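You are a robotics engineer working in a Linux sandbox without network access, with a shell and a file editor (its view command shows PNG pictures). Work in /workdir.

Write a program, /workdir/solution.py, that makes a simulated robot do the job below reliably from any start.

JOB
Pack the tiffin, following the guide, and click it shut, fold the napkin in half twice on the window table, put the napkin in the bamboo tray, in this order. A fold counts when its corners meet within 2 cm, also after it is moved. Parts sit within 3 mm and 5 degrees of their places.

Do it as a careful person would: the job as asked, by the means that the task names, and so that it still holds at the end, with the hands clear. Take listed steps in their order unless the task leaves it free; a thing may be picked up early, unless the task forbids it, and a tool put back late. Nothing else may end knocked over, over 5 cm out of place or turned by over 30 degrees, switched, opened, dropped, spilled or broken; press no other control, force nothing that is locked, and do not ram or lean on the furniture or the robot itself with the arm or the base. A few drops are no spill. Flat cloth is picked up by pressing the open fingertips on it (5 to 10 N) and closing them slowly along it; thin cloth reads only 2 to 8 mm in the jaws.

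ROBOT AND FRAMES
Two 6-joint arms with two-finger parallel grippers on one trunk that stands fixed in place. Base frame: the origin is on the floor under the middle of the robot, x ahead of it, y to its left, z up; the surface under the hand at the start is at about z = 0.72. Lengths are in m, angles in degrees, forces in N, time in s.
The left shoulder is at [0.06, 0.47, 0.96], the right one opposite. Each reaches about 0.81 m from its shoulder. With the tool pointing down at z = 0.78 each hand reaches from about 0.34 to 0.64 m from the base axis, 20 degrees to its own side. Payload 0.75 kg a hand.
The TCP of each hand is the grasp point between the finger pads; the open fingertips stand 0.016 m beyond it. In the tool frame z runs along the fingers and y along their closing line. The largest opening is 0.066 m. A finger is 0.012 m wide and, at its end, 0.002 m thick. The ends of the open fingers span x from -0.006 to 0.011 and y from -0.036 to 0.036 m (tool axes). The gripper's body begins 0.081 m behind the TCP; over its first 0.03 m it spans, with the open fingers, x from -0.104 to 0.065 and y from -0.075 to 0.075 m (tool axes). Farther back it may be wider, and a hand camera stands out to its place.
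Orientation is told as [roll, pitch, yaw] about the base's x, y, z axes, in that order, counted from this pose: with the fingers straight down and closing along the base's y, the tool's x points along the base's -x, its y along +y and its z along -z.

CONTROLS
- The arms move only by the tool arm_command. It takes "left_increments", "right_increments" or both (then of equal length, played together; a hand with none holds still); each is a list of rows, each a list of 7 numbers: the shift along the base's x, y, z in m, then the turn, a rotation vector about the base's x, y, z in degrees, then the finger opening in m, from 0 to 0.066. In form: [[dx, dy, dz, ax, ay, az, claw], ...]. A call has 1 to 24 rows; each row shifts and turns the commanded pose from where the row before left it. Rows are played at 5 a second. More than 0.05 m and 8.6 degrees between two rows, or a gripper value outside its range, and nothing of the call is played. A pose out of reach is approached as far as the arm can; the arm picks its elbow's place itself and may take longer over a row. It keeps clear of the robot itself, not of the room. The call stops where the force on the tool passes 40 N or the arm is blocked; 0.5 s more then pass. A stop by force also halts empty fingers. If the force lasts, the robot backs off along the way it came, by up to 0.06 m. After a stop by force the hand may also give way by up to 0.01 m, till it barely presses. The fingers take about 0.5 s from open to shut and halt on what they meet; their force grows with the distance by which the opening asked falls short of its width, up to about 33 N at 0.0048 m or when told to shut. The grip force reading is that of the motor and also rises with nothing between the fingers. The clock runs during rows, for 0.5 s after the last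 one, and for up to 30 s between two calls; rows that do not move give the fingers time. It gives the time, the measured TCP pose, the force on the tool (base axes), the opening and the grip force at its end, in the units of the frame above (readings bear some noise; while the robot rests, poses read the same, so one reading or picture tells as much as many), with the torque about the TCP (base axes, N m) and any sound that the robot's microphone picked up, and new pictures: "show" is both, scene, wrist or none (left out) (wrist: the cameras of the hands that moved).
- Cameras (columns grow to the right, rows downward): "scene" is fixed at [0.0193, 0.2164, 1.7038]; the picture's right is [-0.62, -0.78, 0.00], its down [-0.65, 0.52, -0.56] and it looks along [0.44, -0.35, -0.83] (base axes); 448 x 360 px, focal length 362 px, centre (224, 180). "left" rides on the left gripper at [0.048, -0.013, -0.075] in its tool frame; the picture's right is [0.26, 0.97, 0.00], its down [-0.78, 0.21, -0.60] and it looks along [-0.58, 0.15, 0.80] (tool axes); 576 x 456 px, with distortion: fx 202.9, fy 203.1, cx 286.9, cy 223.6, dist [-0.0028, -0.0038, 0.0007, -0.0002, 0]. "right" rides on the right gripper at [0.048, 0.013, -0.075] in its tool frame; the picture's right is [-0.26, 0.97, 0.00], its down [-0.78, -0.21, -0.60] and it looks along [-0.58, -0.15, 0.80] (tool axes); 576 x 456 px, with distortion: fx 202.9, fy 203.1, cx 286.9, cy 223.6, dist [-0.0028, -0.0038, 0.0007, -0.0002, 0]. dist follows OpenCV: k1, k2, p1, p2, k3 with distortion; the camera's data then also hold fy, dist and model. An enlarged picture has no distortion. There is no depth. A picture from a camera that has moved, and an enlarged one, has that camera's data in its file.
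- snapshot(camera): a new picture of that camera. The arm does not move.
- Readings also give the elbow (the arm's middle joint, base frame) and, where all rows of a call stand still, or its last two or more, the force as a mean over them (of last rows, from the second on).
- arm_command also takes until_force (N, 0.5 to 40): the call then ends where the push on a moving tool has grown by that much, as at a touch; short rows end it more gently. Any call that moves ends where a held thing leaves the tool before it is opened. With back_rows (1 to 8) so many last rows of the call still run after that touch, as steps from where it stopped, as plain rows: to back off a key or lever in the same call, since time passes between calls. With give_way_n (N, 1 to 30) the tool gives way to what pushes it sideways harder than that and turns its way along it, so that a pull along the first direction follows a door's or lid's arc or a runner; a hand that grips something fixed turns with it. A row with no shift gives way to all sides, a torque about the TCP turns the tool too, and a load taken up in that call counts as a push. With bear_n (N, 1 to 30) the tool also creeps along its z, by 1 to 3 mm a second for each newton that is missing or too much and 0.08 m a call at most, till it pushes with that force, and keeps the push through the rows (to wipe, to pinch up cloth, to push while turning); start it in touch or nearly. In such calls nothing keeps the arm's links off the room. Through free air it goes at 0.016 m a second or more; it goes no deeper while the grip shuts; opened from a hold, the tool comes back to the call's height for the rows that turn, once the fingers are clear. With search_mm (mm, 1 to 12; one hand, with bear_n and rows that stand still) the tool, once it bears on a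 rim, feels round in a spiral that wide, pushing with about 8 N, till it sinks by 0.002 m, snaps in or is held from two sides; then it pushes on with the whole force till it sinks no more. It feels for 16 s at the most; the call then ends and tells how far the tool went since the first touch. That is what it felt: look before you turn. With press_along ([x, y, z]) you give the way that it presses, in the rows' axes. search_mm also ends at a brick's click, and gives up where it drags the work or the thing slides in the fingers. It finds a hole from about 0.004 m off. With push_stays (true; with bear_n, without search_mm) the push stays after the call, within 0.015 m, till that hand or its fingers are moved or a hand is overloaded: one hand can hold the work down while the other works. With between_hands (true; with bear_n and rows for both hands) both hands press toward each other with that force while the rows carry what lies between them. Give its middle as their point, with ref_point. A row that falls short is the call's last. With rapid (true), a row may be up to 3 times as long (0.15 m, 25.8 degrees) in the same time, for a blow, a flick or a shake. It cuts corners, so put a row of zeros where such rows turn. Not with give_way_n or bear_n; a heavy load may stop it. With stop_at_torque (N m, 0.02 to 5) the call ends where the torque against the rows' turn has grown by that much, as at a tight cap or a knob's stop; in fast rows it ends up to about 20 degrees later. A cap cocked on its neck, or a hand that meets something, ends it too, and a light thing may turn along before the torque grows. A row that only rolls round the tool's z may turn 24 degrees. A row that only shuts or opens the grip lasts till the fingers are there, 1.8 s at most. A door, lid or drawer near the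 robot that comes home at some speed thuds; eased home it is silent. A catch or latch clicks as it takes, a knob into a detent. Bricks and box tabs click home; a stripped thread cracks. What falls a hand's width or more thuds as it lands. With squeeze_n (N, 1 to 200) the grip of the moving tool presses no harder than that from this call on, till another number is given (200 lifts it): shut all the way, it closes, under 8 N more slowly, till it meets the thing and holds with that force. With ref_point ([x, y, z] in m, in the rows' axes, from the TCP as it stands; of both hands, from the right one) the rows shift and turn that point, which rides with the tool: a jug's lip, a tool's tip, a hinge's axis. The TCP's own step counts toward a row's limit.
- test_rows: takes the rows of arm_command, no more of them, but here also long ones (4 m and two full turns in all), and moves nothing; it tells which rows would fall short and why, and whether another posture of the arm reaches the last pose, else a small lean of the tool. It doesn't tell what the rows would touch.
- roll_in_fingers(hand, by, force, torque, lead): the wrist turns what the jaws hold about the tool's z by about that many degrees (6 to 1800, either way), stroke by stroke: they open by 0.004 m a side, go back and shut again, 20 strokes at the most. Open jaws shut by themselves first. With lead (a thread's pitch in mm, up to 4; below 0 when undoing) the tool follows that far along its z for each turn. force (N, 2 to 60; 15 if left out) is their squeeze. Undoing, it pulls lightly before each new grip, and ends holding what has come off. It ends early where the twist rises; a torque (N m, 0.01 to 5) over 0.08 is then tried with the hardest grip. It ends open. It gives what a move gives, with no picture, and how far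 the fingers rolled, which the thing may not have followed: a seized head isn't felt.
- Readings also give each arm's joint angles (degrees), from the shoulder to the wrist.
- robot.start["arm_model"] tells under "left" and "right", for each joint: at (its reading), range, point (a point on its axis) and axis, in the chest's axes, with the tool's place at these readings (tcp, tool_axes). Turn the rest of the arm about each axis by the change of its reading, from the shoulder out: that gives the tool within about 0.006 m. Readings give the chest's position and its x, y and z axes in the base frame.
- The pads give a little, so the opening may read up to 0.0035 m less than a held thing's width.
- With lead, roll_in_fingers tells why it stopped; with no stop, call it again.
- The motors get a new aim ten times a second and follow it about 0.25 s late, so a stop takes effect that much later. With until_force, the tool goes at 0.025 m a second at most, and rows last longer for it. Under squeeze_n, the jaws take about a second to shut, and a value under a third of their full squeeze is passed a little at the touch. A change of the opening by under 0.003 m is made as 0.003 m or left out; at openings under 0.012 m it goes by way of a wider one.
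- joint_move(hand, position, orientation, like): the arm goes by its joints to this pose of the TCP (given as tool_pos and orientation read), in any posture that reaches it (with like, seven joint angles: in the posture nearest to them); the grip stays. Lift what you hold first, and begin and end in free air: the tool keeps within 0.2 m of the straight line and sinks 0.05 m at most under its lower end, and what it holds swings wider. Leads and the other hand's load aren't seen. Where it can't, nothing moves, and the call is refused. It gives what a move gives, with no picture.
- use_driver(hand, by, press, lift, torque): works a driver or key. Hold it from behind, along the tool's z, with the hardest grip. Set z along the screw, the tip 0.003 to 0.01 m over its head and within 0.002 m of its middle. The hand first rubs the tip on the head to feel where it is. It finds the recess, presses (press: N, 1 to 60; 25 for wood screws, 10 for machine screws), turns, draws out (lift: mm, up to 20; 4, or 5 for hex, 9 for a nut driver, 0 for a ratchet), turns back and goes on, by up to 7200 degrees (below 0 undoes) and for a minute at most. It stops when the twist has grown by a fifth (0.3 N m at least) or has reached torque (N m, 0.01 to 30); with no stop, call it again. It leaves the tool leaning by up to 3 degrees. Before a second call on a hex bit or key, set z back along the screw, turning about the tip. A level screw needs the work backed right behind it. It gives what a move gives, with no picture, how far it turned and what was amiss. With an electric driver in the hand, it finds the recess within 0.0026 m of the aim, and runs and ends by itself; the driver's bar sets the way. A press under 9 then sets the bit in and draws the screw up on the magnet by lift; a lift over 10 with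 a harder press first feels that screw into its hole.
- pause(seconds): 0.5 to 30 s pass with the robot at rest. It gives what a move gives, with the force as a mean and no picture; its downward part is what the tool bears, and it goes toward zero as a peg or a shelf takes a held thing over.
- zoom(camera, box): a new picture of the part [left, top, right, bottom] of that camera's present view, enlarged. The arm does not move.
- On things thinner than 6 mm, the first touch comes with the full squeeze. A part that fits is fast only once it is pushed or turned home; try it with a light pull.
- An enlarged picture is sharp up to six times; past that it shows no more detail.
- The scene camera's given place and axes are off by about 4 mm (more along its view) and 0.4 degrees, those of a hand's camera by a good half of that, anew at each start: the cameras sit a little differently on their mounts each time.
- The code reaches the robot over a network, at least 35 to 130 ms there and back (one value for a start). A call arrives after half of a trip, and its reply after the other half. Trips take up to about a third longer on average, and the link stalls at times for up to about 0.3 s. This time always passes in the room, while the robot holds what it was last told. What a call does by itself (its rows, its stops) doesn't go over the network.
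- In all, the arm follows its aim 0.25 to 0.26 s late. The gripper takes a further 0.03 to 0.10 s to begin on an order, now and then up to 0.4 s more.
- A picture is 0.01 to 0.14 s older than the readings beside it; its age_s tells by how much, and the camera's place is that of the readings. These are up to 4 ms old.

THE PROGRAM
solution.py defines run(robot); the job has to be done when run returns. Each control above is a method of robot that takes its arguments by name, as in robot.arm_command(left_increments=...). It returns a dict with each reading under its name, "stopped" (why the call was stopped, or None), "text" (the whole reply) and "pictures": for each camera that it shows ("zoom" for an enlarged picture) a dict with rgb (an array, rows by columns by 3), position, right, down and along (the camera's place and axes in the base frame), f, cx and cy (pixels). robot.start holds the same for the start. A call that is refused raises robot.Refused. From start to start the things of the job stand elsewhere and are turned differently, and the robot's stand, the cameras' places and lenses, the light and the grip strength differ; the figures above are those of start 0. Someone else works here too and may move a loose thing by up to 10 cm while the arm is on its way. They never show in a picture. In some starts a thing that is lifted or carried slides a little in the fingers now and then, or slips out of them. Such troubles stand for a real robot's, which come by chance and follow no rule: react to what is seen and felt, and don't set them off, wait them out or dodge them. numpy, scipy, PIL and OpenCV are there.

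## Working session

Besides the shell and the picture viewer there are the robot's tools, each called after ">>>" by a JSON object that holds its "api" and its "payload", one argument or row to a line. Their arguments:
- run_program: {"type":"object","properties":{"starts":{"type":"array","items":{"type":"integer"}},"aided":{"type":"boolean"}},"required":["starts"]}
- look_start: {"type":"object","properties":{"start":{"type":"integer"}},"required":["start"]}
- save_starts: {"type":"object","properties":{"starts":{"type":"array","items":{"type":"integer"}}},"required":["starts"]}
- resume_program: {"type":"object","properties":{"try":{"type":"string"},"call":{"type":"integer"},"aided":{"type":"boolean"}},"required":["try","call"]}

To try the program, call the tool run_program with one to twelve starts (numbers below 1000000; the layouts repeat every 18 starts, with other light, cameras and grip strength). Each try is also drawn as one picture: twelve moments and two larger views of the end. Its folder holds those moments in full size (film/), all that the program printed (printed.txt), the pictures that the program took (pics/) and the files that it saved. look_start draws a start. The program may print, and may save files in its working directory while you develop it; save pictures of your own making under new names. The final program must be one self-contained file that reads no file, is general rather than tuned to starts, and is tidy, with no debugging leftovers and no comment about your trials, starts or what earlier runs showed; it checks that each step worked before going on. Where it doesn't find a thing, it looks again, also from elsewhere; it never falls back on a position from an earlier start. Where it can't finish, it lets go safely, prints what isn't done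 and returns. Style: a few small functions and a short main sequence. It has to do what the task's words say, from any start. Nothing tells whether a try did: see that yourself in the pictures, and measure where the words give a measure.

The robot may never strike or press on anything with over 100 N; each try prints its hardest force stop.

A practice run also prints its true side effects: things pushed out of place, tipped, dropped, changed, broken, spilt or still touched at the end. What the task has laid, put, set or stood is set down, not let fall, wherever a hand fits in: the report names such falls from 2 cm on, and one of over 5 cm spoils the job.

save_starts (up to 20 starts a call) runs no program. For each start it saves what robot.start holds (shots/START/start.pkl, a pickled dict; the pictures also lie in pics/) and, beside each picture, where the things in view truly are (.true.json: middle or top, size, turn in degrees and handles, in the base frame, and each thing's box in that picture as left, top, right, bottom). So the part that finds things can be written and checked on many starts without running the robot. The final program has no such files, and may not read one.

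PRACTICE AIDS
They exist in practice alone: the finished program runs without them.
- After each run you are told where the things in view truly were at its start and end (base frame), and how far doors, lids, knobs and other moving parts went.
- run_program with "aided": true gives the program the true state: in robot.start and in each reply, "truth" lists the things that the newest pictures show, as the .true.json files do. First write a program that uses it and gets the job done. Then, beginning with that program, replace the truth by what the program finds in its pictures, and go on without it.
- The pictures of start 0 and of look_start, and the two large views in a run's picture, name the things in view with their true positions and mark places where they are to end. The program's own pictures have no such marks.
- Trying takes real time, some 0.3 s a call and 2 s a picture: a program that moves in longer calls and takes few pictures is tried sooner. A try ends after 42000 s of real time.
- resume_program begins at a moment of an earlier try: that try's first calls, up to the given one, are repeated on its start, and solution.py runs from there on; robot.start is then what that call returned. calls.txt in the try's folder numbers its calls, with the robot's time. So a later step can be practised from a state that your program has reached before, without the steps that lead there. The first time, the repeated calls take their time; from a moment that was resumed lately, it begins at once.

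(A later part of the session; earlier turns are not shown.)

View /workdir/v/a.png

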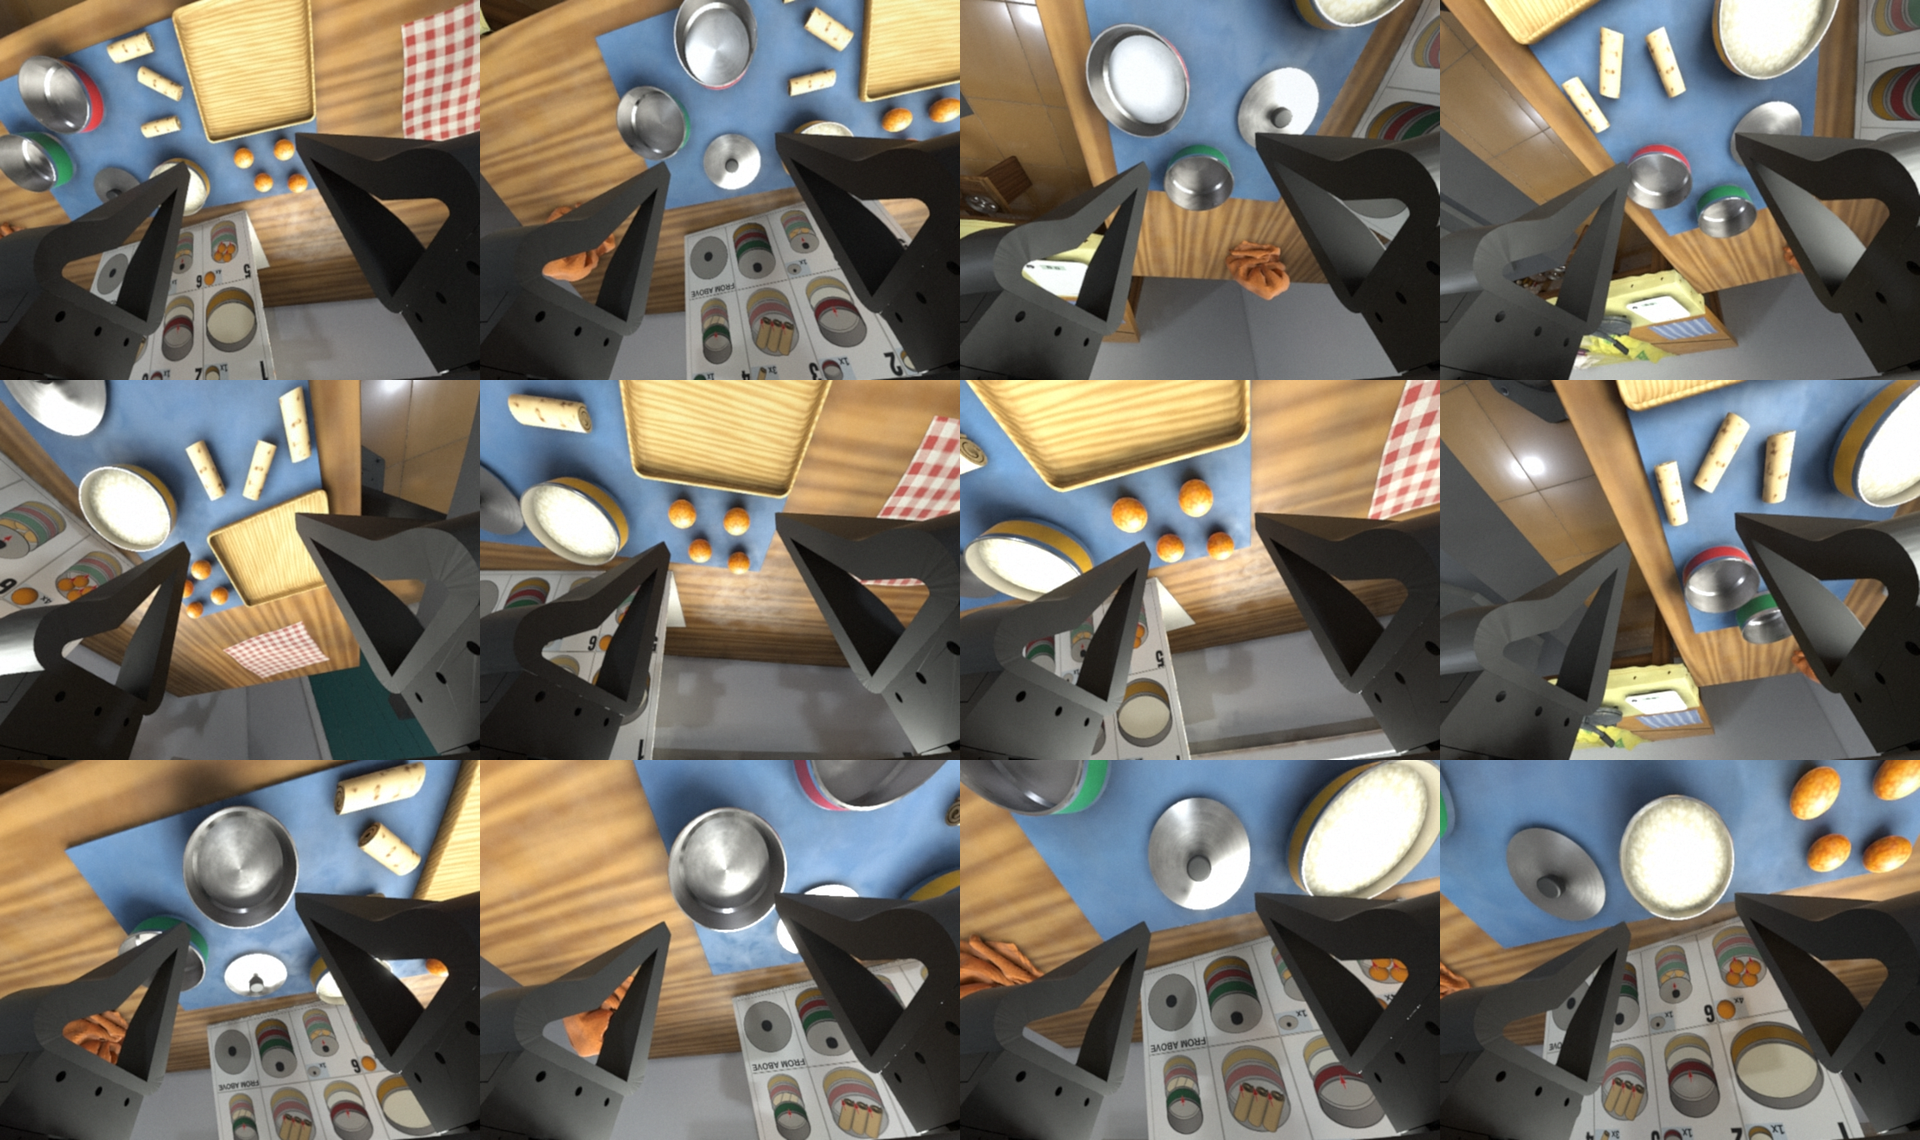

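```bash
cd /workdir
python3 -c "
import json,glob,numpy as np
names=set()
for s in range(18):
    T={}
    for f in glob.glob(f'shots/{s}/pics/*.true.json'):
        for o in json.load(open(f))['things']:
            names.add(o['name']); 
            if 'centre' in o: T[(o['name'],tuple(o['centre']))]=o
    b=[o for o in T.values() if o['name']=='blue board'][0]; c=np.array(b['centre'][:2]); a=np.radians(b['yaw']+90); Rm=np.array([[np.cos(a),-np.sin(a)],[np.sin(a),np.cos(a)]])
    out=[]
    for n in ('yellow','red','green','tiffin lid','roti','laddoo','bamboo','guide','card'):
        L=[o for o in T.values() if o['name'].startswith(n) or (n in('guide','card') and n in o['name'])]
        if L: out.append(n[0]+':'+' '.join('%d,%d'%tuple(((np.array(o['centre'][:2])-c)@Rm)*1e3)+('/%d'%(o['yaw']%180) if n=='roti' else '') for o in L))
    print(s,c,b['yaw']+90,' '.join(out))
print(names)
"; grep -rh -i "guide" runs/010_start3/*.txt runs/008_start14/*.txt | head -3 | cut -c1-300
```

```text
0 [ 0.435 -0.49 ] 0.0 y:95,24 r:-99,-111 g:-15,-238 t:85,-125 r:-141,24/0 2,-72/4 -21,24/0 l:61,180 127,284 151,150 b:-68,198
1 [ 0.483 -0.437] 0.0 y:94,26 r:-99,-112 g:-14,-238 t:84,-125 r:-140,25/0 -80,25/0 -27,14/15 l:66,235 66,159 142,267 158,183 b:-68,198
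2 [ 0.479 -0.441] -1.0 y:95,24 r:-100,-110 g:-16,-237 t:84,-125 r:-136,62/93 -121,0/133 -18,11/104 l:158,244 67,160 161,349 162,173 b:-65,198
3 [ 0.435 -0.49 ] 0.0 y:95,24 r:-99,-111 g:-15,-238 t:85,-125 r:-141,24/0 -81,24/0 -9,47/148 l:66,235 66,159 157,284 133,159 b:-68,224
4 [ 0.433 -0.455] 0.0 y:95,26 r:-99,-111 g:-14,-237 t:85,-123 r:-124,46/97 -2,-77/8 -21,25/0 l:65,236 65,161 159,238 159,158 b:-69,198
5 [ 0.435 -0.49 ] 0.0 y:114,45 r:-99,-111 g:-15,-238 t:85,-125 r:-141,24/0 -82,44/85 -21,24/0 l:79,273 66,159 133,235 163,178 b:-68,198
6 [ 0.435 -0.49 ] 0.0 y:95,24 r:-99,-111 g:-15,-238 t:85,-125 r:-134,6/34 -81,24/0 -21,24/0 l:66,235 66,159 133,235 133,159 b:-68,198
7 [ 0.43  -0.488] 0.0 y:95,24 r:-100,-110 g:-16,-237 t:84,-125 r:-141,25/0 -90,10/23 -21,25/0 l:67,235 67,159 134,235 134,159 b:-67,199
8 [ 0.435 -0.49 ] 0.0 y:95,24 r:-99,-111 g:-15,-238 t:85,-125 r:-149,6/3 -81,24/0 -21,24/0 l:21,270 66,159 130,278 99,215 b:-121,186
9 [ 0.486 -0.433] 0.0 y:101,14 r:-100,-111 g:-16,-238 t:83,-126 r:-146,49/4 -66,39/170 -19,25/0 l:217,293 67,159 136,234 154,163 b:-67,198
10 [ 0.44 -0.48] 2.0 y:95,24 r:-100,-111 g:-16,-237 t:84,-126 r:-140,25/2 -80,25/2 -32,42/9 l:68,234 78,175 153,260 140,178 b:-66,198
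11 [ 0.429 -0.471] -3.0 y:95,25 r:-100,-111 g:-15,-238 t:84,-125 r:-133,52/3 -80,25/177 -18,2/31 l:70,255 69,190 135,234 134,159 b:-66,198
12 [ 0.435 -0.49 ] 0.0 y:95,24 r:-99,-111 g:-15,-238 t:85,-125 r:-141,24/0 -81,24/0 -21,24/0 l:66,235 66,159 123,278 151,186 b:-68,198 g:326,5
13 [ 0.435 -0.49 ] 0.0 y:95,24 r:-99,-111 g:-15,-238 t:85,-125 r:-141,24/0 -81,24/0 -36,28/0 l:141,290 66,159 133,235 130,173 b:-68,198
14 [ 0.485 -0.44 ] 0.0 y:94,25 r:-99,-112 g:-15,-238 t:84,-124 r:-141,25/0 -83,50/141 -20,25/0 l:66,235 66,159 137,253 122,188 b:-68,198
15 [ 0.485 -0.44 ] 0.0 y:94,25 r:-99,-112 g:-15,-238 t:84,-124 r:-141,25/0 -80,-3/84 -20,25/0 l:146,338 66,159 62,241 121,227 b:-75,225
16 [ 0.437 -0.47 ] 0.0 y:89,12 r:-100,-110 g:-17,-238 t:84,-126 r:-141,25/0 -81,24/0 -27,42/27 l:103,241 67,158 159,254 125,117 b:-67,197
17 [ 0.435 -0.49 ] 0.0 y:95,24 r:-99,-111 g:-15,-238 t:85,-125 r:-141,24/0 -81,24/0 -21,24/0 l:66,235 62,127 142,280 136,212 b:-68,198 g:303,133
{'yellow rice tin', 'blue board', 'red tiffin tin', 'napkin', 'roti roll', 'bamboo tray', 'tiffin guide', 'tiffin lid', 'laddoo sweet', 'tray', 'green tiffin tin', 'window table'}
```

```bash
cd /workdir; python3 -c "
import json,glob,numpy as np,pickle
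from off import *
for s in (12,17):
  for f in glob.glob(f'shots/{s}/pics/*.true.json'):
    for o in json.load(open(f))['things']:
        if 'guide' in o['name']: print(s,f,o); g=o
  st=pickle.load(open(f'shots/{s}/start.pkl','rb')); v=View(st['pictures']['scene'])
  c=np.array(g['centre']); im=np.uint8(st['pictures']['scene']['rgb']).copy(); im=cv2.resize(im,None,fx=2,fy=2,interpolation=cv2.INTER_CUBIC)
  R=turn(np.radians(g['yaw']+90)*UP)
  for sl,col in((0.,(255,0,0)),(.3,(0,255,0)),(.5,(0,0,255)),(.72,(255,0,255))):
    for y in(-.21,.21):
        p=[at(c,.72)+R@np.array([-.0965+sl*h,y,h]) for h in(0,.265)]; u=np.int32((v.project(np.array(p))+.25)*2); cv2.line(im,tuple(u[0]),tuple(u[1]),col,1)
  cv2.imwrite(f'v/g{s}.png',im[...,::-1])
mont(['v/g12.png','v/g17.png'],cols=2,w=896)
"
```

```text
12 shots/12/pics/000_scene.true.json {'name': 'tiffin guide', 'centre': [0.761, -0.485, 0.853], 'size': [0.42, 0.193, 0.265], 'yaw': -86.0, 'tilt': 0, 'foot_top_z': [0.72, 0.985], 'box': [258, 81, 427, 241]}
12 shots/12/pics/000_right.true.json {'name': 'tiffin guide', 'centre': [0.761, -0.485, 0.853], 'size': [0.42, 0.193, 0.265], 'yaw': -86.0, 'tilt': 0, 'foot_top_z': [0.72, 0.985], 'box': [234, 228, 483, 432]}
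12 shots/12/pics/000_left.true.json {'name': 'tiffin guide', 'centre': [0.761, -0.485, 0.853], 'size': [0.42, 0.193, 0.265], 'yaw': -86.0, 'tilt': 0, 'foot_top_z': [0.72, 0.985], 'box': [29, 239, 159, 434]}
17 shots/17/pics/000_scene.true.json {'name': 'tiffin guide', 'centre': [0.738, -0.357, 0.853], 'size': [0.42, 0.193, 0.265], 'yaw': -94.0, 'tilt': 0, 'foot_top_z': [0.72, 0.985], 'box': [249, 97, 353, 230]}
17 shots/17/pics/000_right.true.json {'name': 'tiffin guide', 'centre': [0.738, -0.357, 0.853], 'size': [0.42, 0.193, 0.265], 'yaw': -94.0, 'tilt': 0, 'foot_top_z': [0.72, 0.985], 'box': [266, 224, 476, 396]}
17 shots/17/pics/000_left.true.json {'name': 'tiffin guide', 'centre': [0.738, -0.357, 0.853], 'size': [0.42, 0.193, 0.265], 'yaw': -94.0, 'tilt': 0, 'foot_top_z': [0.72, 0.985], 'box': [39, 261, 205, 472]}
```

View /workdir/v/a.png

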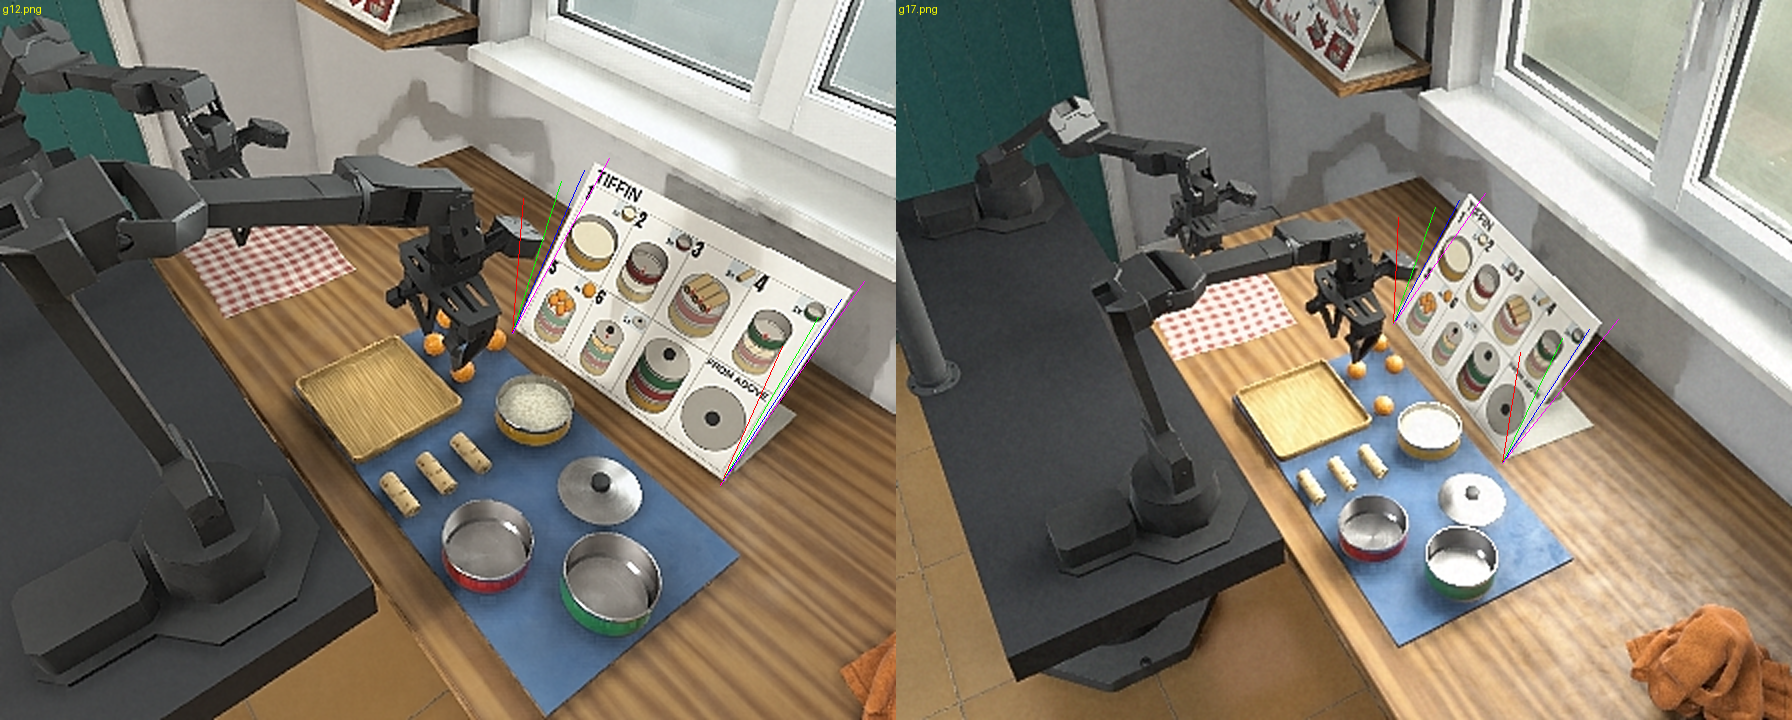

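```bash
cd /workdir; python3 - <<'E'
import re
s=open('src/50_things.py').read()
head=s[:s.index('TIN_RADIUS, LADDOO_RADIUS')]
rest=s[s.index('    def points(self):'):]
new='''TIN_RADIUS, NESTING, LADDOO_RADIUS, TRAY_HALF = 0.056, 0.005, 0.0185, 0.095
ROTI = np.vstack([ring(0.012, end, 36)[:, [2, 0, 1]] * [1, 1, 0.85] for end in (-0.033, 0.033)])
LADDOO = np.vstack([ring(LADDOO_RADIUS * np.cos(a), LADDOO_RADIUS * np.sin(a), 40) for a in np.linspace(-1.1, 1.5, 20)])
TRAY = ring(0.01, 0, 30) + np.sign(ring(0.01, 0, 30).round(9)) * (TRAY_HALF - 0.01)

# body: points whose hull is the outline; height: of their origin over the foot; top: over the origin;
# core and radius: the plan, as half the sides of a rectangle and a margin round it.
Shape = namedtuple("Shape", "body height top core radius")
SHAPES = {
    "yellow tin": Shape(ring(TIN_RADIUS), 0.046, 0, (0, 0), TIN_RADIUS),
    "red tin": Shape(ring(TIN_RADIUS), 0.046, 0, (0, 0), TIN_RADIUS),
    "green tin": Shape(ring(TIN_RADIUS), 0.052, 0, (0, 0), TIN_RADIUS),
    "lid": Shape(ring(TIN_RADIUS), 0.009, 0.022, (0, 0), TIN_RADIUS),
    "roti": Shape(ROTI, 0.010, 0.010, (0.026, 0), 0.011),
    "laddoo": Shape(LADDOO, 0.0168, 0.014, (0, 0), LADDOO_RADIUS),
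    "tray": Shape(TRAY, 0.020, 0, (0.085, 0.085), 0.01),
}
RESTING = np.array([0.02, 0.02, 0.0007, 0.002, 0.002, 0.5])      # how far a first guess may be off
IN_HAND = np.array([0.01, 0.01, 0.002, 0.02, 0.02, 0.1])


class Thing:
    def __init__(self, kind, pos, yaw=0.0):
        self.kind, self.pos, self.rot = kind, np.array(pos, float), turn(yaw * UP)
        self.shape, self.body, self.support = SHAPES[kind], SHAPES[kind].body, 0.0

    @property
    def yaw(self):
        return bearing(self.rot[:, 0])

    def distance(self, points):
        """How far points lie outside it, or outside the column below it."""
        local = (points - self.pos) @ turn(self.yaw * UP)
        beside = np.linalg.norm(np.maximum(np.abs(local[..., :2]) - self.shape.core, 0), axis=-1) - self.shape.radius
        above = local[..., 2] - self.shape.top
        return np.where((beside > 0) & (above > 0), np.hypot(beside, above), np.maximum(beside, above))

'''
open('src/50_things.py','w').write(head+new+rest)
h=open('src/10_head.py').read().replace("import re\n","import re\nfrom collections import namedtuple\n")
open('src/10_head.py','w').write(h)
t=open('t_common.py').read().replace("return Thing(k,p,turn(D(o['yaw']+90)*UP))","return Thing(k,p,D(o['yaw']+90))").replace("'tiffin lid':'lid'}","'tiffin lid':'lid','bamboo tray':'tray'}").replace("if NAME.get(o['name'],o['name'])==name]","if name in (NAME.get(o['name']),o['name']) and o['name']!='tray']")
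open('t_common.py','w').write(t)
E
cat > src/60_tiffin.py <<'E'

# ---------------------------------------------------------------- handling

# wall: how far from its middle a thing is pinched; level: the fingertips' height over its origin;
# widths: what the jaws read on it; squeeze: the most that it bears; lean: the most that the hand may lean.
Grip = namedtuple("Grip", "wall level openings widths squeeze lean")
TIN_GRIP = Grip(0.055, -0.024, (0.024, 0.014), (0.001, 0.008), 200, 0.3)
GRIPS = {
    "yellow tin": TIN_GRIP, "red tin": TIN_GRIP, "green tin": TIN_GRIP,
    "lid": Grip(0, 0.009, (0.045,), (0.014, 0.028), 200, 0.45),
    "roti": Grip(0, -0.004, (0.038, 0.028), (0.014, 0.026), 8, 0.3),
    "laddoo": Grip(0, -0.005, (0.054, 0.044), (0.028, 0.040), 8, 0.9),
}


def hand_points(opening):
    """Points on the fingers, the gripper's body and the camera in tool axes, and the room that each needs."""
    fingers = [(0.004 + x * (0.006 + 0.3 * up), side * (opening / 2 + y * (0.002 + 0.3 * up)), 0.016 - up)
               for up in np.arange(0, 0.08, 0.006) for x in (-1, 0, 1) for y in (0, 1) for side in (-1, 1)]
    body = [(x, y, -0.081) for x in np.linspace(-0.104, 0.065, 9) for y in np.linspace(-0.075, 0.075, 7)]
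    cameras = [(x, y, z) for x, z in ((0.075, -0.065), (0.035, -0.06), (-0.16, -0.13)) for y in (-0.02, 0.01, 0.04)]
    return np.array(fingers + body + cameras), np.r_[np.zeros(len(fingers)), np.full(len(body + cameras), 0.005)]


def room(bench, thing, pose, opening):
    """The least gap between the hand at a pose and all but this thing."""
    points, needs = hand_points(opening)
    points = pose[0] + points @ pose[1].T
    gaps = [other.distance(points) for other in bench.things if other is not thing]
    local, own = [(p - at(bench.board, TABLE_Z)) @ turn(bench.board[2] * UP) for p in (points, thing.pos)]
    foot = max(0.195, own[0] + 0.03)                                  # the guide leans back behind the board
    gaps += [0.87 * (foot + 0.55 * local[:, 2] - local[:, 0]), np.where(needs > 0, points[:, 2] - BOARD_Z, 1)]
    return (np.min(gaps, 0) - needs).min()


def plan_grasp(bench, thing, goal):
    """The best pose and opening to take a thing that is to go to goal: roomy, upright, and near the hand's turn."""
    arm, grip, plans = bench.arm, GRIPS[thing.kind], []
    yaws = thing.yaw + np.arange(0, 2 * np.pi, np.pi if thing.kind == "roti" else np.pi / 10)
    for yaw, wall, lean in product(yaws, {grip.wall, -grip.wall}, np.arange(0, grip.lean, 0.14)):
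        tip = thing.pos + wall * heading(yaw + np.pi / 2) + grip.level * UP
        ways = (yaw, yaw + np.pi) if thing.kind == "roti" else (bearing(tip - arm.shoulder), bearing(goal - tip))
        for toward, opening in product(ways[:2 if lean else 1], grip.openings):
            pose = tip_pose(tip, hand_pose(yaw, lean, toward))
            twist = abs(wrap(yaw - bearing(tip - arm.shoulder))) + 0.5 * abs(wrap(yaw - bearing(-arm.rot[:, 0])))
            merit = min(room(bench, thing, pose, opening), 0.006) + 0.15 * opening - 0.012 * lean - 0.0006 * twist
            plans.append((merit, pose, opening))
    for _, (pos, rot), opening in sorted(plans, key=lambda plan: -plan[0]):
        needed = [pos, pos - 0.05 * rot[:, 2]] + [pos + goal - thing.pos + 0.03 * UP] * (thing.shape.radius > 0.05)
        if all(arm.posture(p, rot, 0.06) is not None for p in needed):
            return pos, rot, opening
    raise Trouble(f"the {thing.kind} is out of reach")


def travel(bench, pos, rot):
    """Go up, across above everything, and down to a pose."""
    arm = bench.arm
    height = max(thing.pos[2] + thing.shape.top for thing in bench.things) + 0.055
    if gap(arm.pos, pos) > 0.02 or np.linalg.norm(turn_between(arm.rot, rot)) > 0.2:
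        if arm.tip[2] < height - 0.015:
            arm.move(*arm.reaching(at(arm.tip, height), arm.rot))
        arm.move(*arm.reaching(at(pos + rot @ TIP, max(height, (pos + rot @ TIP)[2])), rot))
    return arm.move(pos, rot, within=0.002)


class Hold:
    """A thing in the fingers, and where it sits in them."""

    def __init__(self, arm, thing):
        self.arm, self.thing = arm, thing
        self.pos, self.rot = (thing.pos - arm.pos) @ arm.rot, arm.rot.T @ thing.rot

    def firm(self):
        least, most = GRIPS[self.thing.kind].widths
        return least < self.arm.width < most

    def measure(self, view):
        """Take its place in the fingers from a view, and hide it there."""
        thing = self.thing
        thing.pos, thing.rot = view.from_tool(self.pos), view.tool @ self.rot
        if thing.fit([view], IN_HAND).support > 0.4:
            self.pos, self.rot = (thing.pos - view.tcp) @ view.tool, view.tool.T @ thing.rot
        DEBUG("held", self)
        view.hide(thing.points(), 4)

    def pose(self, goal, rot):
        """The hand's pose, turned so, that brings the thing to goal."""
        return goal - rot @ self.pos, rot


def take(bench, thing, goal):
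    """Go to a thing, see that it is still there, and lift it; None if that fails."""
    arm, grip = bench.arm, GRIPS[thing.kind]
    pos, rot, arm.opening = plan_grasp(bench, thing, goal)
    for rise in (0.05, 0.0):
        planned, yaw = thing.pos, thing.yaw
        travel(bench, pos - (rise + thing.shape.top - grip.level + 0.012) * rot[:, 2], rot)
        if not bench.confirm(thing, look(arm)) or gap(thing.pos, planned) > 0.012:
            return None
        spin = turn((thing.kind == "roti") * wrap(thing.yaw - yaw, np.pi) * UP)
        pos, rot = thing.pos + spin @ (pos - planned), spin @ rot
    arm.move(pos - 0.012 * rot[:, 2], rot, step=0.012, within=0.0015)
    arm.move(pos, rot, step=0.006, within=0.0012)
    arm.grip(0.0, squeeze_n=grip.squeeze)
    hold = Hold(arm, thing)
    hold.pos[1] = np.sign(hold.pos[1]) * grip.wall
    DEBUG("gripped", hold, pos)
    arm.move(pos - 0.04 * rot[:, 2], rot, step=0.012)
    return hold if hold.firm() else None


def set_down(hold, goal, rot, clear, slack):
    """Lower a held thing from so far above its goal, open the fingers by slack, and draw them out."""
    arm = hold.arm
    pos, rot = hold.pose(goal, rot)
    arm.move(pos + clear * UP, rot, step=0.012, within=0.001)
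    DEBUG("above", hold, pos)
    arm.move(pos + 0.003 * UP, rot, step=0.005, within=0.001)
    arm.move(pos - 0.002 * UP, rot, step=0.003)
    DEBUG("down", hold, pos)
    arm.grip(arm.width + slack, 2)
    DEBUG("open", hold, pos)
    arm.follow([(pos - rise * rot[:, 2], rot) for rise in (0.003, 0.006, 0.01, 0.015, 0.022, 0.032, 0.045, 0.06)])
    hold.thing.pos, hold.thing.rot = goal, turn(bearing((rot @ hold.rot)[:, 0]) * UP)


# ---------------------------------------------------------------- the tiffin

TIN_FLOOR = 0.003
ROTI_SLOTS = [(0, 0), (0, 0.025), (0, -0.025)]
LADDOO_SLOTS = [(0.0195, 0.0195), (0.0195, -0.0195), (-0.0195, -0.0195), (-0.0195, 0.0195)]


def seat(tier, base):
    """Where a tin or the lid sits on the tin below it."""
    return base.pos + (tier.shape.height - NESTING) * UP


def press_home(bench, tier):
    """Press on the middle of a tin's floor, or of the lid, till it is heard to catch."""
    arm = bench.arm
    level = tier.pos[2] + (tier.shape.top if tier.kind == "lid" else TIN_FLOOR - tier.shape.height)
    outward = unit(at(tier.pos - arm.shoulder, 0))
    arm.opening = 0.008
    pos, rot = arm.reaching(at(tier.pos, level), hand_pose(bearing(outward)))
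    travel(bench, pos + 0.006 * UP, rot)
    for force in (6, 14, 22, 29):
        reply = play({arm: [[0] * 6 + [arm.opening]] * 7}, bear_n=force, press_along=list(unit(-UP - 0.25 * outward)))
        DEBUG("press", force, pos)
        if "heard" in reply["text"]:
            break
    for _ in range(5):
        if arm.pos[2] > pos[2] + 0.02:
            break
        play({arm: [[*(0.008 * (UP + 0.25 * outward)), 0, 0, 0, arm.opening]] * 4})
    return "heard" in reply["text"]


def inspect(bench, *things):
    """Look straight down on the first of these things, and see where they all are."""
    arm, top = bench.arm, things[0].pos
    arm.opening, yaw = OPEN, bearing(top - arm.shoulder)
    travel(bench, *arm.reaching(top + 0.03 * heading(yaw) + 0.055 * UP, hand_pose(yaw)))
    view = look(arm)
    seen = [bench.confirm(thing, view) for thing in things]
    DEBUG("inspect", things)
    return all(seen)


def stack(bench, tier, base):
    """Set a tin or the lid on a tin and press it home."""
    arm = bench.arm
    inspect(bench, base)
    hold = take(bench, tier, seat(tier, base))
    if not hold:
        raise Trouble(f"no hold on the {tier.kind}")
    rot = arm.rot
    travel(bench, *hold.pose(seat(tier, base) + 0.03 * UP, rot))
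    hold.measure(look(arm))
    set_down(hold, seat(tier, base), rot, 0.012, 0.012)
    inspect(bench, tier)
    press_home(bench, tier)
    inspect(bench, tier)


def pack(bench, food, tin, slot):
    """Lay a roti or a laddoo at its place in a tin, the hand leaning clear of the wall."""
    arm, offset = bench.arm, turn(bench.board[2] * UP) @ at(slot, food.shape.height + TIN_FLOOR - tin.shape.height)
    hold = take(bench, food, tin.pos + offset)
    if not hold:
        raise Trouble(f"no hold on the {food.kind}")
    yaw = bench.board[2] if food.kind == "roti" else bearing(offset)
    rot = hand_pose(yaw, 0.09 * any(slot), bearing(offset))
    travel(bench, *hold.pose(at(tin.pos + offset, tin.pos[2] + food.shape.height + 0.012), rot))
    view = look(arm)
    hold.measure(view)
    bench.confirm(tin, view)
    if food.kind == "roti":
        rot = turn(wrap(yaw - bearing((rot @ hold.rot)[:, 0]), np.pi) * UP) @ rot
    set_down(hold, tin.pos + offset, rot, food.shape.height + food.shape.top, 0.005)
    inspect(bench, tin, food)
E
sed -i 's/^from collections import namedtuple/from collections import namedtuple\nfrom itertools import product/' src/10_head.py
cat > t_tif.py <<'E'
class Bench:
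    def __init__(s,d):
        s.d,s.arm,s.board=d,d.R,d.board; s.things=[d.thing(o) for o in d.T if o['name'] in NAME]
    def all(s,kind): return [t for t in s.things if t.kind==kind]
    def confirm(s,t,view):
        if DRY: return True
        pos,rot=t.pos,t.rot
        if t.fit([view],reach=.008).support>.5: return True
        print('   LOW SUPPORT',t.kind,round(t.support,2)); o=nearest(s.d,t); n=s.d.thing(o); t.pos,t.rot=n.pos,n.rot; return True
mm=lambda v,k=0:(np.array(v)*1e3).round(k).astype(float if k else int).tolist()
def nearest(d,t): return min(d.true(t.kind),key=lambda o:np.linalg.norm(d.thing(o).pos-t.pos))
def report(d):
    y=np.array(d.true('yellow tin')[0]['centre']); Rm=turn(D(d.true('blue board')[0]['yaw']+90)*UP); out=[]
    for k in('red tin','roti','green tin','laddoo','lid'):
        for o in d.true(k):
            e=(np.array(o['centre'])-y)@Rm
            if np.hypot(*e[:2])<.05: out.append('%s%s'%(k[:2],mm(e))+('y%d'%np.degrees(wrap(D(o['yaw']+90)-d.board[2],np.pi)) if k=='roti' else '')+('t%d'%o['tilt'] if o['tilt'] else ''))
    return 'Y%s '%mm(y[:2])+' '.join(out).replace(', ',',')
def tif_hooks(d,verbose=True):
    R=d.R
    def dbg(tag,*a):
        if DRY: return
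        if tag=='gripped': print(a[0].thing.kind,'grip w',R.width,'err',mm(R.pos-a[1],1),'yaw %d lean %d'%(np.degrees(bearing(-R.rot[:,0])),np.degrees(np.arccos(-R.rot[2,2]))),'t=%.0f'%R.reply['t'],end=' ')
        if tag=='held': h=a[0]; print('held',mm(h.pos-TIP,1),'sup %.2f'%h.thing.support,'tilt',nearest(d,h.thing)['tilt'],end=' ')
        if tag in('above','down','open') and verbose:
            if tag!='above': d.look(R,tag); o=nearest(d,Thing(a[0].thing.kind,R.pos+R.rot@a[0].pos)); print(tag,mm(R.pos-a[1]),mm(o['centre']),o['tilt'],end=' ')
        if tag=='press': print('P%d'%a[0],mm(R.pos-a[1]),end=' ')
        if tag=='inspect':
            t=a[0]; print('\n  seen',[(mm((k.pos-t[0].pos)@turn(d.board[2]*UP),1),round(float(k.support),2)) for k in t[1:]] or (mm(t[0].pos-d.thing(nearest(d,t[0])).pos,1),round(float(t[0].support),2)),report(d))
    globals().update(DEBUG=dbg,nap=lambda *a:None); hook(d)
def tiffin(d):
    B=Bench(d); one=lambda k:B.all(k)[0]; Yt,Rt,Gt,Lid=map(one,('yellow tin','red tin','green tin','lid'))
    stack(B,Rt,Yt)
    for f,slot in zip(sorted(B.all('roti'),key=lambda t:-t.pos[0]),ROTI_SLOTS): pack(B,f,Rt,slot)
    stack(B,Gt,Rt)
    for f,slot in zip(sorted(B.all('laddoo'),key=lambda t:gap(t.pos,d.R.shoulder)),LADDOO_SLOTS): pack(B,f,Gt,slot)
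    stack(B,Lid,Gt)
E
cat > t22.py <<'E'
def run(robot):
    d=Dev(robot); tif_hooks(d)
    try:
        d.L.move(P(.3,.3,.95))
        if DRY: d.board=np.r_[d.true('blue board')[0]['centre'][:2],D(d.true('blue board')[0]['yaw']+90)]; Thing.fit=lambda s,*a,**k:s
        else: d.calib()
        tiffin(d); d.R.move(P(.3,-.45,.98),hand_pose(0))
        if not DRY: d.scene(P(.52,-.46,.8),.12)
    except Trouble as e: print('TROUBLE',e)
    finally: d.save()
E
cat t_common.py t_tif.py t22.py > t.py; ./build.sh t.py; for s in 3 4 9 2; do ( time DRY=1 python3 dry.py $s ) 2>&1 | egrep -v "^$|user|sys" | tail -4; done
```

```text
TROUBLE no hold on the roti
dry ok 56.59999999999999 44
real	0m1.315s
TROUBLE no hold on the roti
dry ok 61.79999999999997 50
real	0m1.297s
TROUBLE no hold on the roti
dry ok 62.599999999999966 51
real	0m1.309s
TROUBLE no hold on the roti
dry ok 55.99999999999998 45
real	0m1.263s
```

```bash
cd /workdir; sed -i 's/Thing.fit=lambda s,\*a,\*\*k:s/Thing.fit=lambda s,*a,**k:s; Hold.firm=lambda s:True/' t22.py; python3 - <<'E'
s=open('t_tif.py').read()
s=s.replace("    globals().update(DEBUG=dbg,nap=lambda *a:None); hook(d)","""    globals().update(DEBUG=dbg,nap=lambda *a:None); hook(d)
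    inner=plan_grasp
    def plan(B,t,goal):
        p,r,w=inner(B,t,goal); print('[%s room %d w%d y%d l%d]'%(t.kind[:2],1e3*room(B,t,(p,r),w),w*1e3,np.degrees(bearing(-r[:,0])),np.degrees(np.arccos(min(1,-r[2,2])))),end=' '); return p,r,w
    if DRY: globals()['plan_grasp']=plan""")
open('t_tif.py','w').write(s)
E
cat t_common.py t_tif.py t22.py > t.py; ./build.sh t.py; for s in $(seq 0 17); do echo -n "$s "; DRY=1 python3 dry.py $s 2>&1 | tail -4 | sed 's/room //g'; done
```

```text
0 [re 55 w24 y-18 l0] [ro 10 w38 y93 l0] [ro 10 w38 y89 l0] [ro 65 w38 y89 l0] [gr 28 w24 y-18 l0] [la 19 w54 y9 l0] [la 6 w54 y156 l8] [la 7 w54 y62 l0] [li 9 w45 y-18 l0] dry ok 312.8000000000004 232
1 [re 31 w24 y0 l0] [ro 11 w38 y-75 l0] [ro 22 w38 y89 l0] [ro 64 w38 y89 l0] [gr 27 w24 y-18 l0] [la 13 w54 y18 l8] [la 20 w54 y18 l0] [la 18 w54 y100 l8] [la 20 w54 y21 l16] [li 15 w45 y0 l0] dry ok 338.00000000000045 255
2 [re 28 w24 y-1 l0] [ro 10 w38 y13 l0] [ro 23 w38 y43 l0] [ro 14 w38 y2 l0] [gr 28 w24 y-19 l0] [la 16 w54 y17 l8] [la 14 w54 y79 l8] [la 6 w54 y27 l16] [la 8 w54 y-50 l40] [li 14 w45 y-1 l0] dry ok 366.2000000000005 289
3 [re 31 w24 y-18 l0] [ro 5 w28 y57 l0] [ro 22 w38 y89 l0] [ro 76 w38 y89 l0] [gr 28 w24 y-18 l0] [la 13 w54 y18 l8] [la 21 w54 y18 l0] [la 9 w54 y72 l0] [la 12 w54 y72 l8] [li 9 w45 y-18 l0] dry ok 350.8000000000006 272
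4 [re 68 w24 y0 l0] [ro 10 w38 y-82 l0] [ro 10 w38 y89 l0] [ro 29 w38 y6 l0] [gr 28 w24 y-18 l0] [la 5 w54 y108 l0] [la 20 w54 y18 l0] [la 8 w54 y165 l0] [la 14 w54 y-89 l0] [li 14 w45 y0 l0] dry ok 365.80000000000047 278
5 [re 55 w24 y-18 l0] [ro 5 w28 y89 l0] [ro 30 w38 y-5 l0] [ro 65 w38 y89 l0] [gr 28 w24 y-18 l0] [la 12 w54 y18 l16] [la 13 w54 y20 l0] [la 13 w54 y72 l0] [la 4 w54 y158 l0] [li 27 w45 y-18 l0] dry ok 348.00000000000057 267
6 [re 31 w24 y-18 l0] [ro 10 w38 y89 l0] [ro 15 w38 y89 l0] [ro 63 w38 y-56 l0] [gr 28 w24 y-18 l0] [la 13 w54 y18 l8] [la 20 w54 y18 l0] [la 9 w54 y72 l0] [la 13 w54 y72 l0] [li 9 w45 y-18 l0] dry ok 342.2000000000005 261
7 [re 18 w24 y-18 l0] [ro 10 w38 y89 l0] [ro 10 w38 y-66 l0] [ro 65 w38 y89 l0] [gr 27 w24 y-18 l0] [la 13 w54 y18 l8] [la 20 w54 y18 l0] [la 10 w54 y72 l0] [la 12 w54 y72 l0] [li 10 w45 y-18 l0] dry ok 345.40000000000055 266
8 [re 31 w24 y-18 l0] [ro 10 w38 y89 l0] [ro 30 w38 y89 l0] [ro 63 w38 y-87 l0] [gr 28 w24 y-18 l0] [la 15 w54 y18 l8] [la 28 w54 y34 l0] [la 14 w54 y11 l0] [la 17 w54 y73 l0] [li 9 w45 y-18 l0] dry ok 346.0000000000006 266
9 [re 47 w24 y0 l0] [ro 9 w38 y89 l0] [ro 37 w38 y80 l0] [ro 39 w38 y94 l0] [gr 27 w24 y-18 l0] [la 13 w54 y18 l0] [la 14 w54 y71 l8] [la 28 w54 y17 l16] TROUBLE the laddoo is out of reach
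dry ok 259.80000000000024 196
10 [re 32 w24 y-16 l0] [ro 9 w38 y-81 l0] [ro 22 w38 y92 l0] [ro 64 w38 y92 l0] [gr 28 w24 y-16 l0] [la 7 w54 y12 l0] [la 20 w54 y19 l0] [la 14 w54 y78 l0] [la 13 w54 y86 l0] [li 10 w45 y-16 l0] dry ok 349.40000000000066 268
11 [re 32 w24 y-3 l0] [ro 8 w38 y-59 l0] [ro 13 w38 y87 l0] [ro 37 w38 y92 l0] [gr 28 w24 y-21 l0] [la 9 w54 y22 l0] [la 21 w54 y18 l0] [la 9 w54 y69 l0] [la 11 w54 y69 l0] [li 15 w45 y-3 l0] dry ok 359.2000000000007 284
12 [re 31 w24 y-18 l0] [ro 10 w38 y89 l0] [ro 22 w38 y89 l0] [ro 65 w38 y89 l0] [gr 28 w24 y-18 l0] [la 13 w54 y18 l8] [la 20 w54 y18 l0] [la 6 w54 y79 l0] [la 15 w54 y65 l0] [li 9 w45 y-18 l0] dry ok 343.6000000000005 261
13 [re 31 w24 y-18 l0] [ro 7 w38 y90 l0] [ro 22 w38 y89 l0] [ro 65 w38 y89 l0] [gr 28 w24 y-18 l0] [la 15 w54 y18 l8] [la 12 w54 y68 l0] [la 13 w54 y72 l0] [la 6 w54 y72 l0] [li 9 w45 y-18 l0] dry ok 340.4000000000005 255
14 [re 41 w24 y0 l0] [ro 10 w38 y89 l0] [ro 19 w38 y51 l0] [ro 64 w38 y89 l0] [gr 28 w24 y-18 l0] [la 13 w54 y18 l8] [la 18 w54 y18 l0] [la 32 w54 y86 l0] [la 25 w54 y25 l16] [li 14 w45 y0 l0] dry ok 317.0000000000002 231
15 [re 29 w24 y0 l0] [ro 10 w38 y89 l0] [ro 12 w38 y-6 l0] [ro 76 w38 y89 l0] [gr 28 w24 y-18 l0] [la 15 w54 y18 l8] [la 12 w54 y31 l0] [la 24 w54 y16 l8] [la 11 w54 y35 l32] [li 14 w45 y0 l0] dry ok 318.2000000000002 233
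16 [re 31 w24 y0 l0] [ro 10 w38 y-63 l0] [ro 22 w38 y89 l0] [ro 64 w38 y89 l0] [gr 28 w24 y-18 l0] [la 9 w54 y18 l0] [la 7 w54 y101 l24] [la 18 w54 y26 l0] [la 10 w54 y172 l0] [li 7 w45 y-90 l0] dry ok 366.60000000000053 281
17 [re 31 w24 y-18 l0] [ro 10 w38 y89 l0] [ro 22 w38 y89 l0] [ro 65 w38 y89 l0] [gr 28 w24 y-18 l0] [la 9 w54 y9 l24] [la 20 w54 y18 l0] [la 25 w54 y82 l0] [la 16 w54 y79 l0] [li 9 w45 y-18 l0] dry ok 353.00000000000057 268
```

```bash
cd /workdir; cat > a.py <<'E'
from off import *
st=pickle.load(open('shots/9/start.pkl','rb')); R=Arm(FakeRobot(st),'right'); print(np.degrees(R.limits).round().tolist())
b=np.radians(27)
for z in(.733,.745):
  for lean in(40,45,50,55,60,70):
    o=[]
    for m in(.06,.03,0):
        r=.6
        while R.posture(*tip_pose(at(R.shoulder,z)+r*heading(b),hand_pose(b,D(lean),b)),m) is not None: r+=.002
        o.append(round(r-.002,3))
    p=tip_pose(at(R.shoulder,z)+(r-.002)*heading(b),hand_pose(b,D(lean),b)); pts,n=hand_points(.05); 
    print(z,lean,o,np.degrees(R.posture(*p,0)).round(),'low',(p[0]+pts[n>0]@p[1].T)[:,2].min().round(3))
E
python3 a.py
```

```text
[[-175.0, 175.0], [-104.0, 70.0], [2.0, 178.0], [-175.0, 175.0], [-105.0, 126.0], [-175.0, 175.0]]
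0.733 40 [0.706, 0.712, 0.718] [27. 70. 41. -0. 29. -0.] low 0.749
0.733 45 [0.714, 0.722, 0.726] [27. 69. 44. -0. 21. -0.] low 0.74
0.733 50 [0.72, 0.728, 0.734] [27. 70. 46. -0. 14. -0.] low 0.731
0.733 55 [0.724, 0.73, 0.738] [27. 70. 50. -0.  6. -0.] low 0.721
0.733 60 [0.722, 0.73, 0.738] [27. 70. 53.  0. -3. -0.] low 0.712
0.733 70 [0.71, 0.72, 0.73] [ 27.  70.  61.  -0. -21.  -0.] low 0.694
0.745 40 [0.712, 0.718, 0.722] [27. 70. 39. -0. 31. -0.] low 0.761
0.745 45 [0.72, 0.726, 0.732] [27. 70. 41. -0. 24. -0.] low 0.752
0.745 50 [0.728, 0.734, 0.738] [27. 69. 45. -0. 16. -0.] low 0.743
0.745 55 [0.73, 0.738, 0.744] [27. 70. 47. -0.  8. -0.] low 0.733
0.745 60 [0.732, 0.738, 0.746] [27. 70. 50.  0. -0. -0.] low 0.724
0.745 70 [0.722, 0.73, 0.74] [ 27.  70.  58.  -0. -18.  -0.] low 0.706
```

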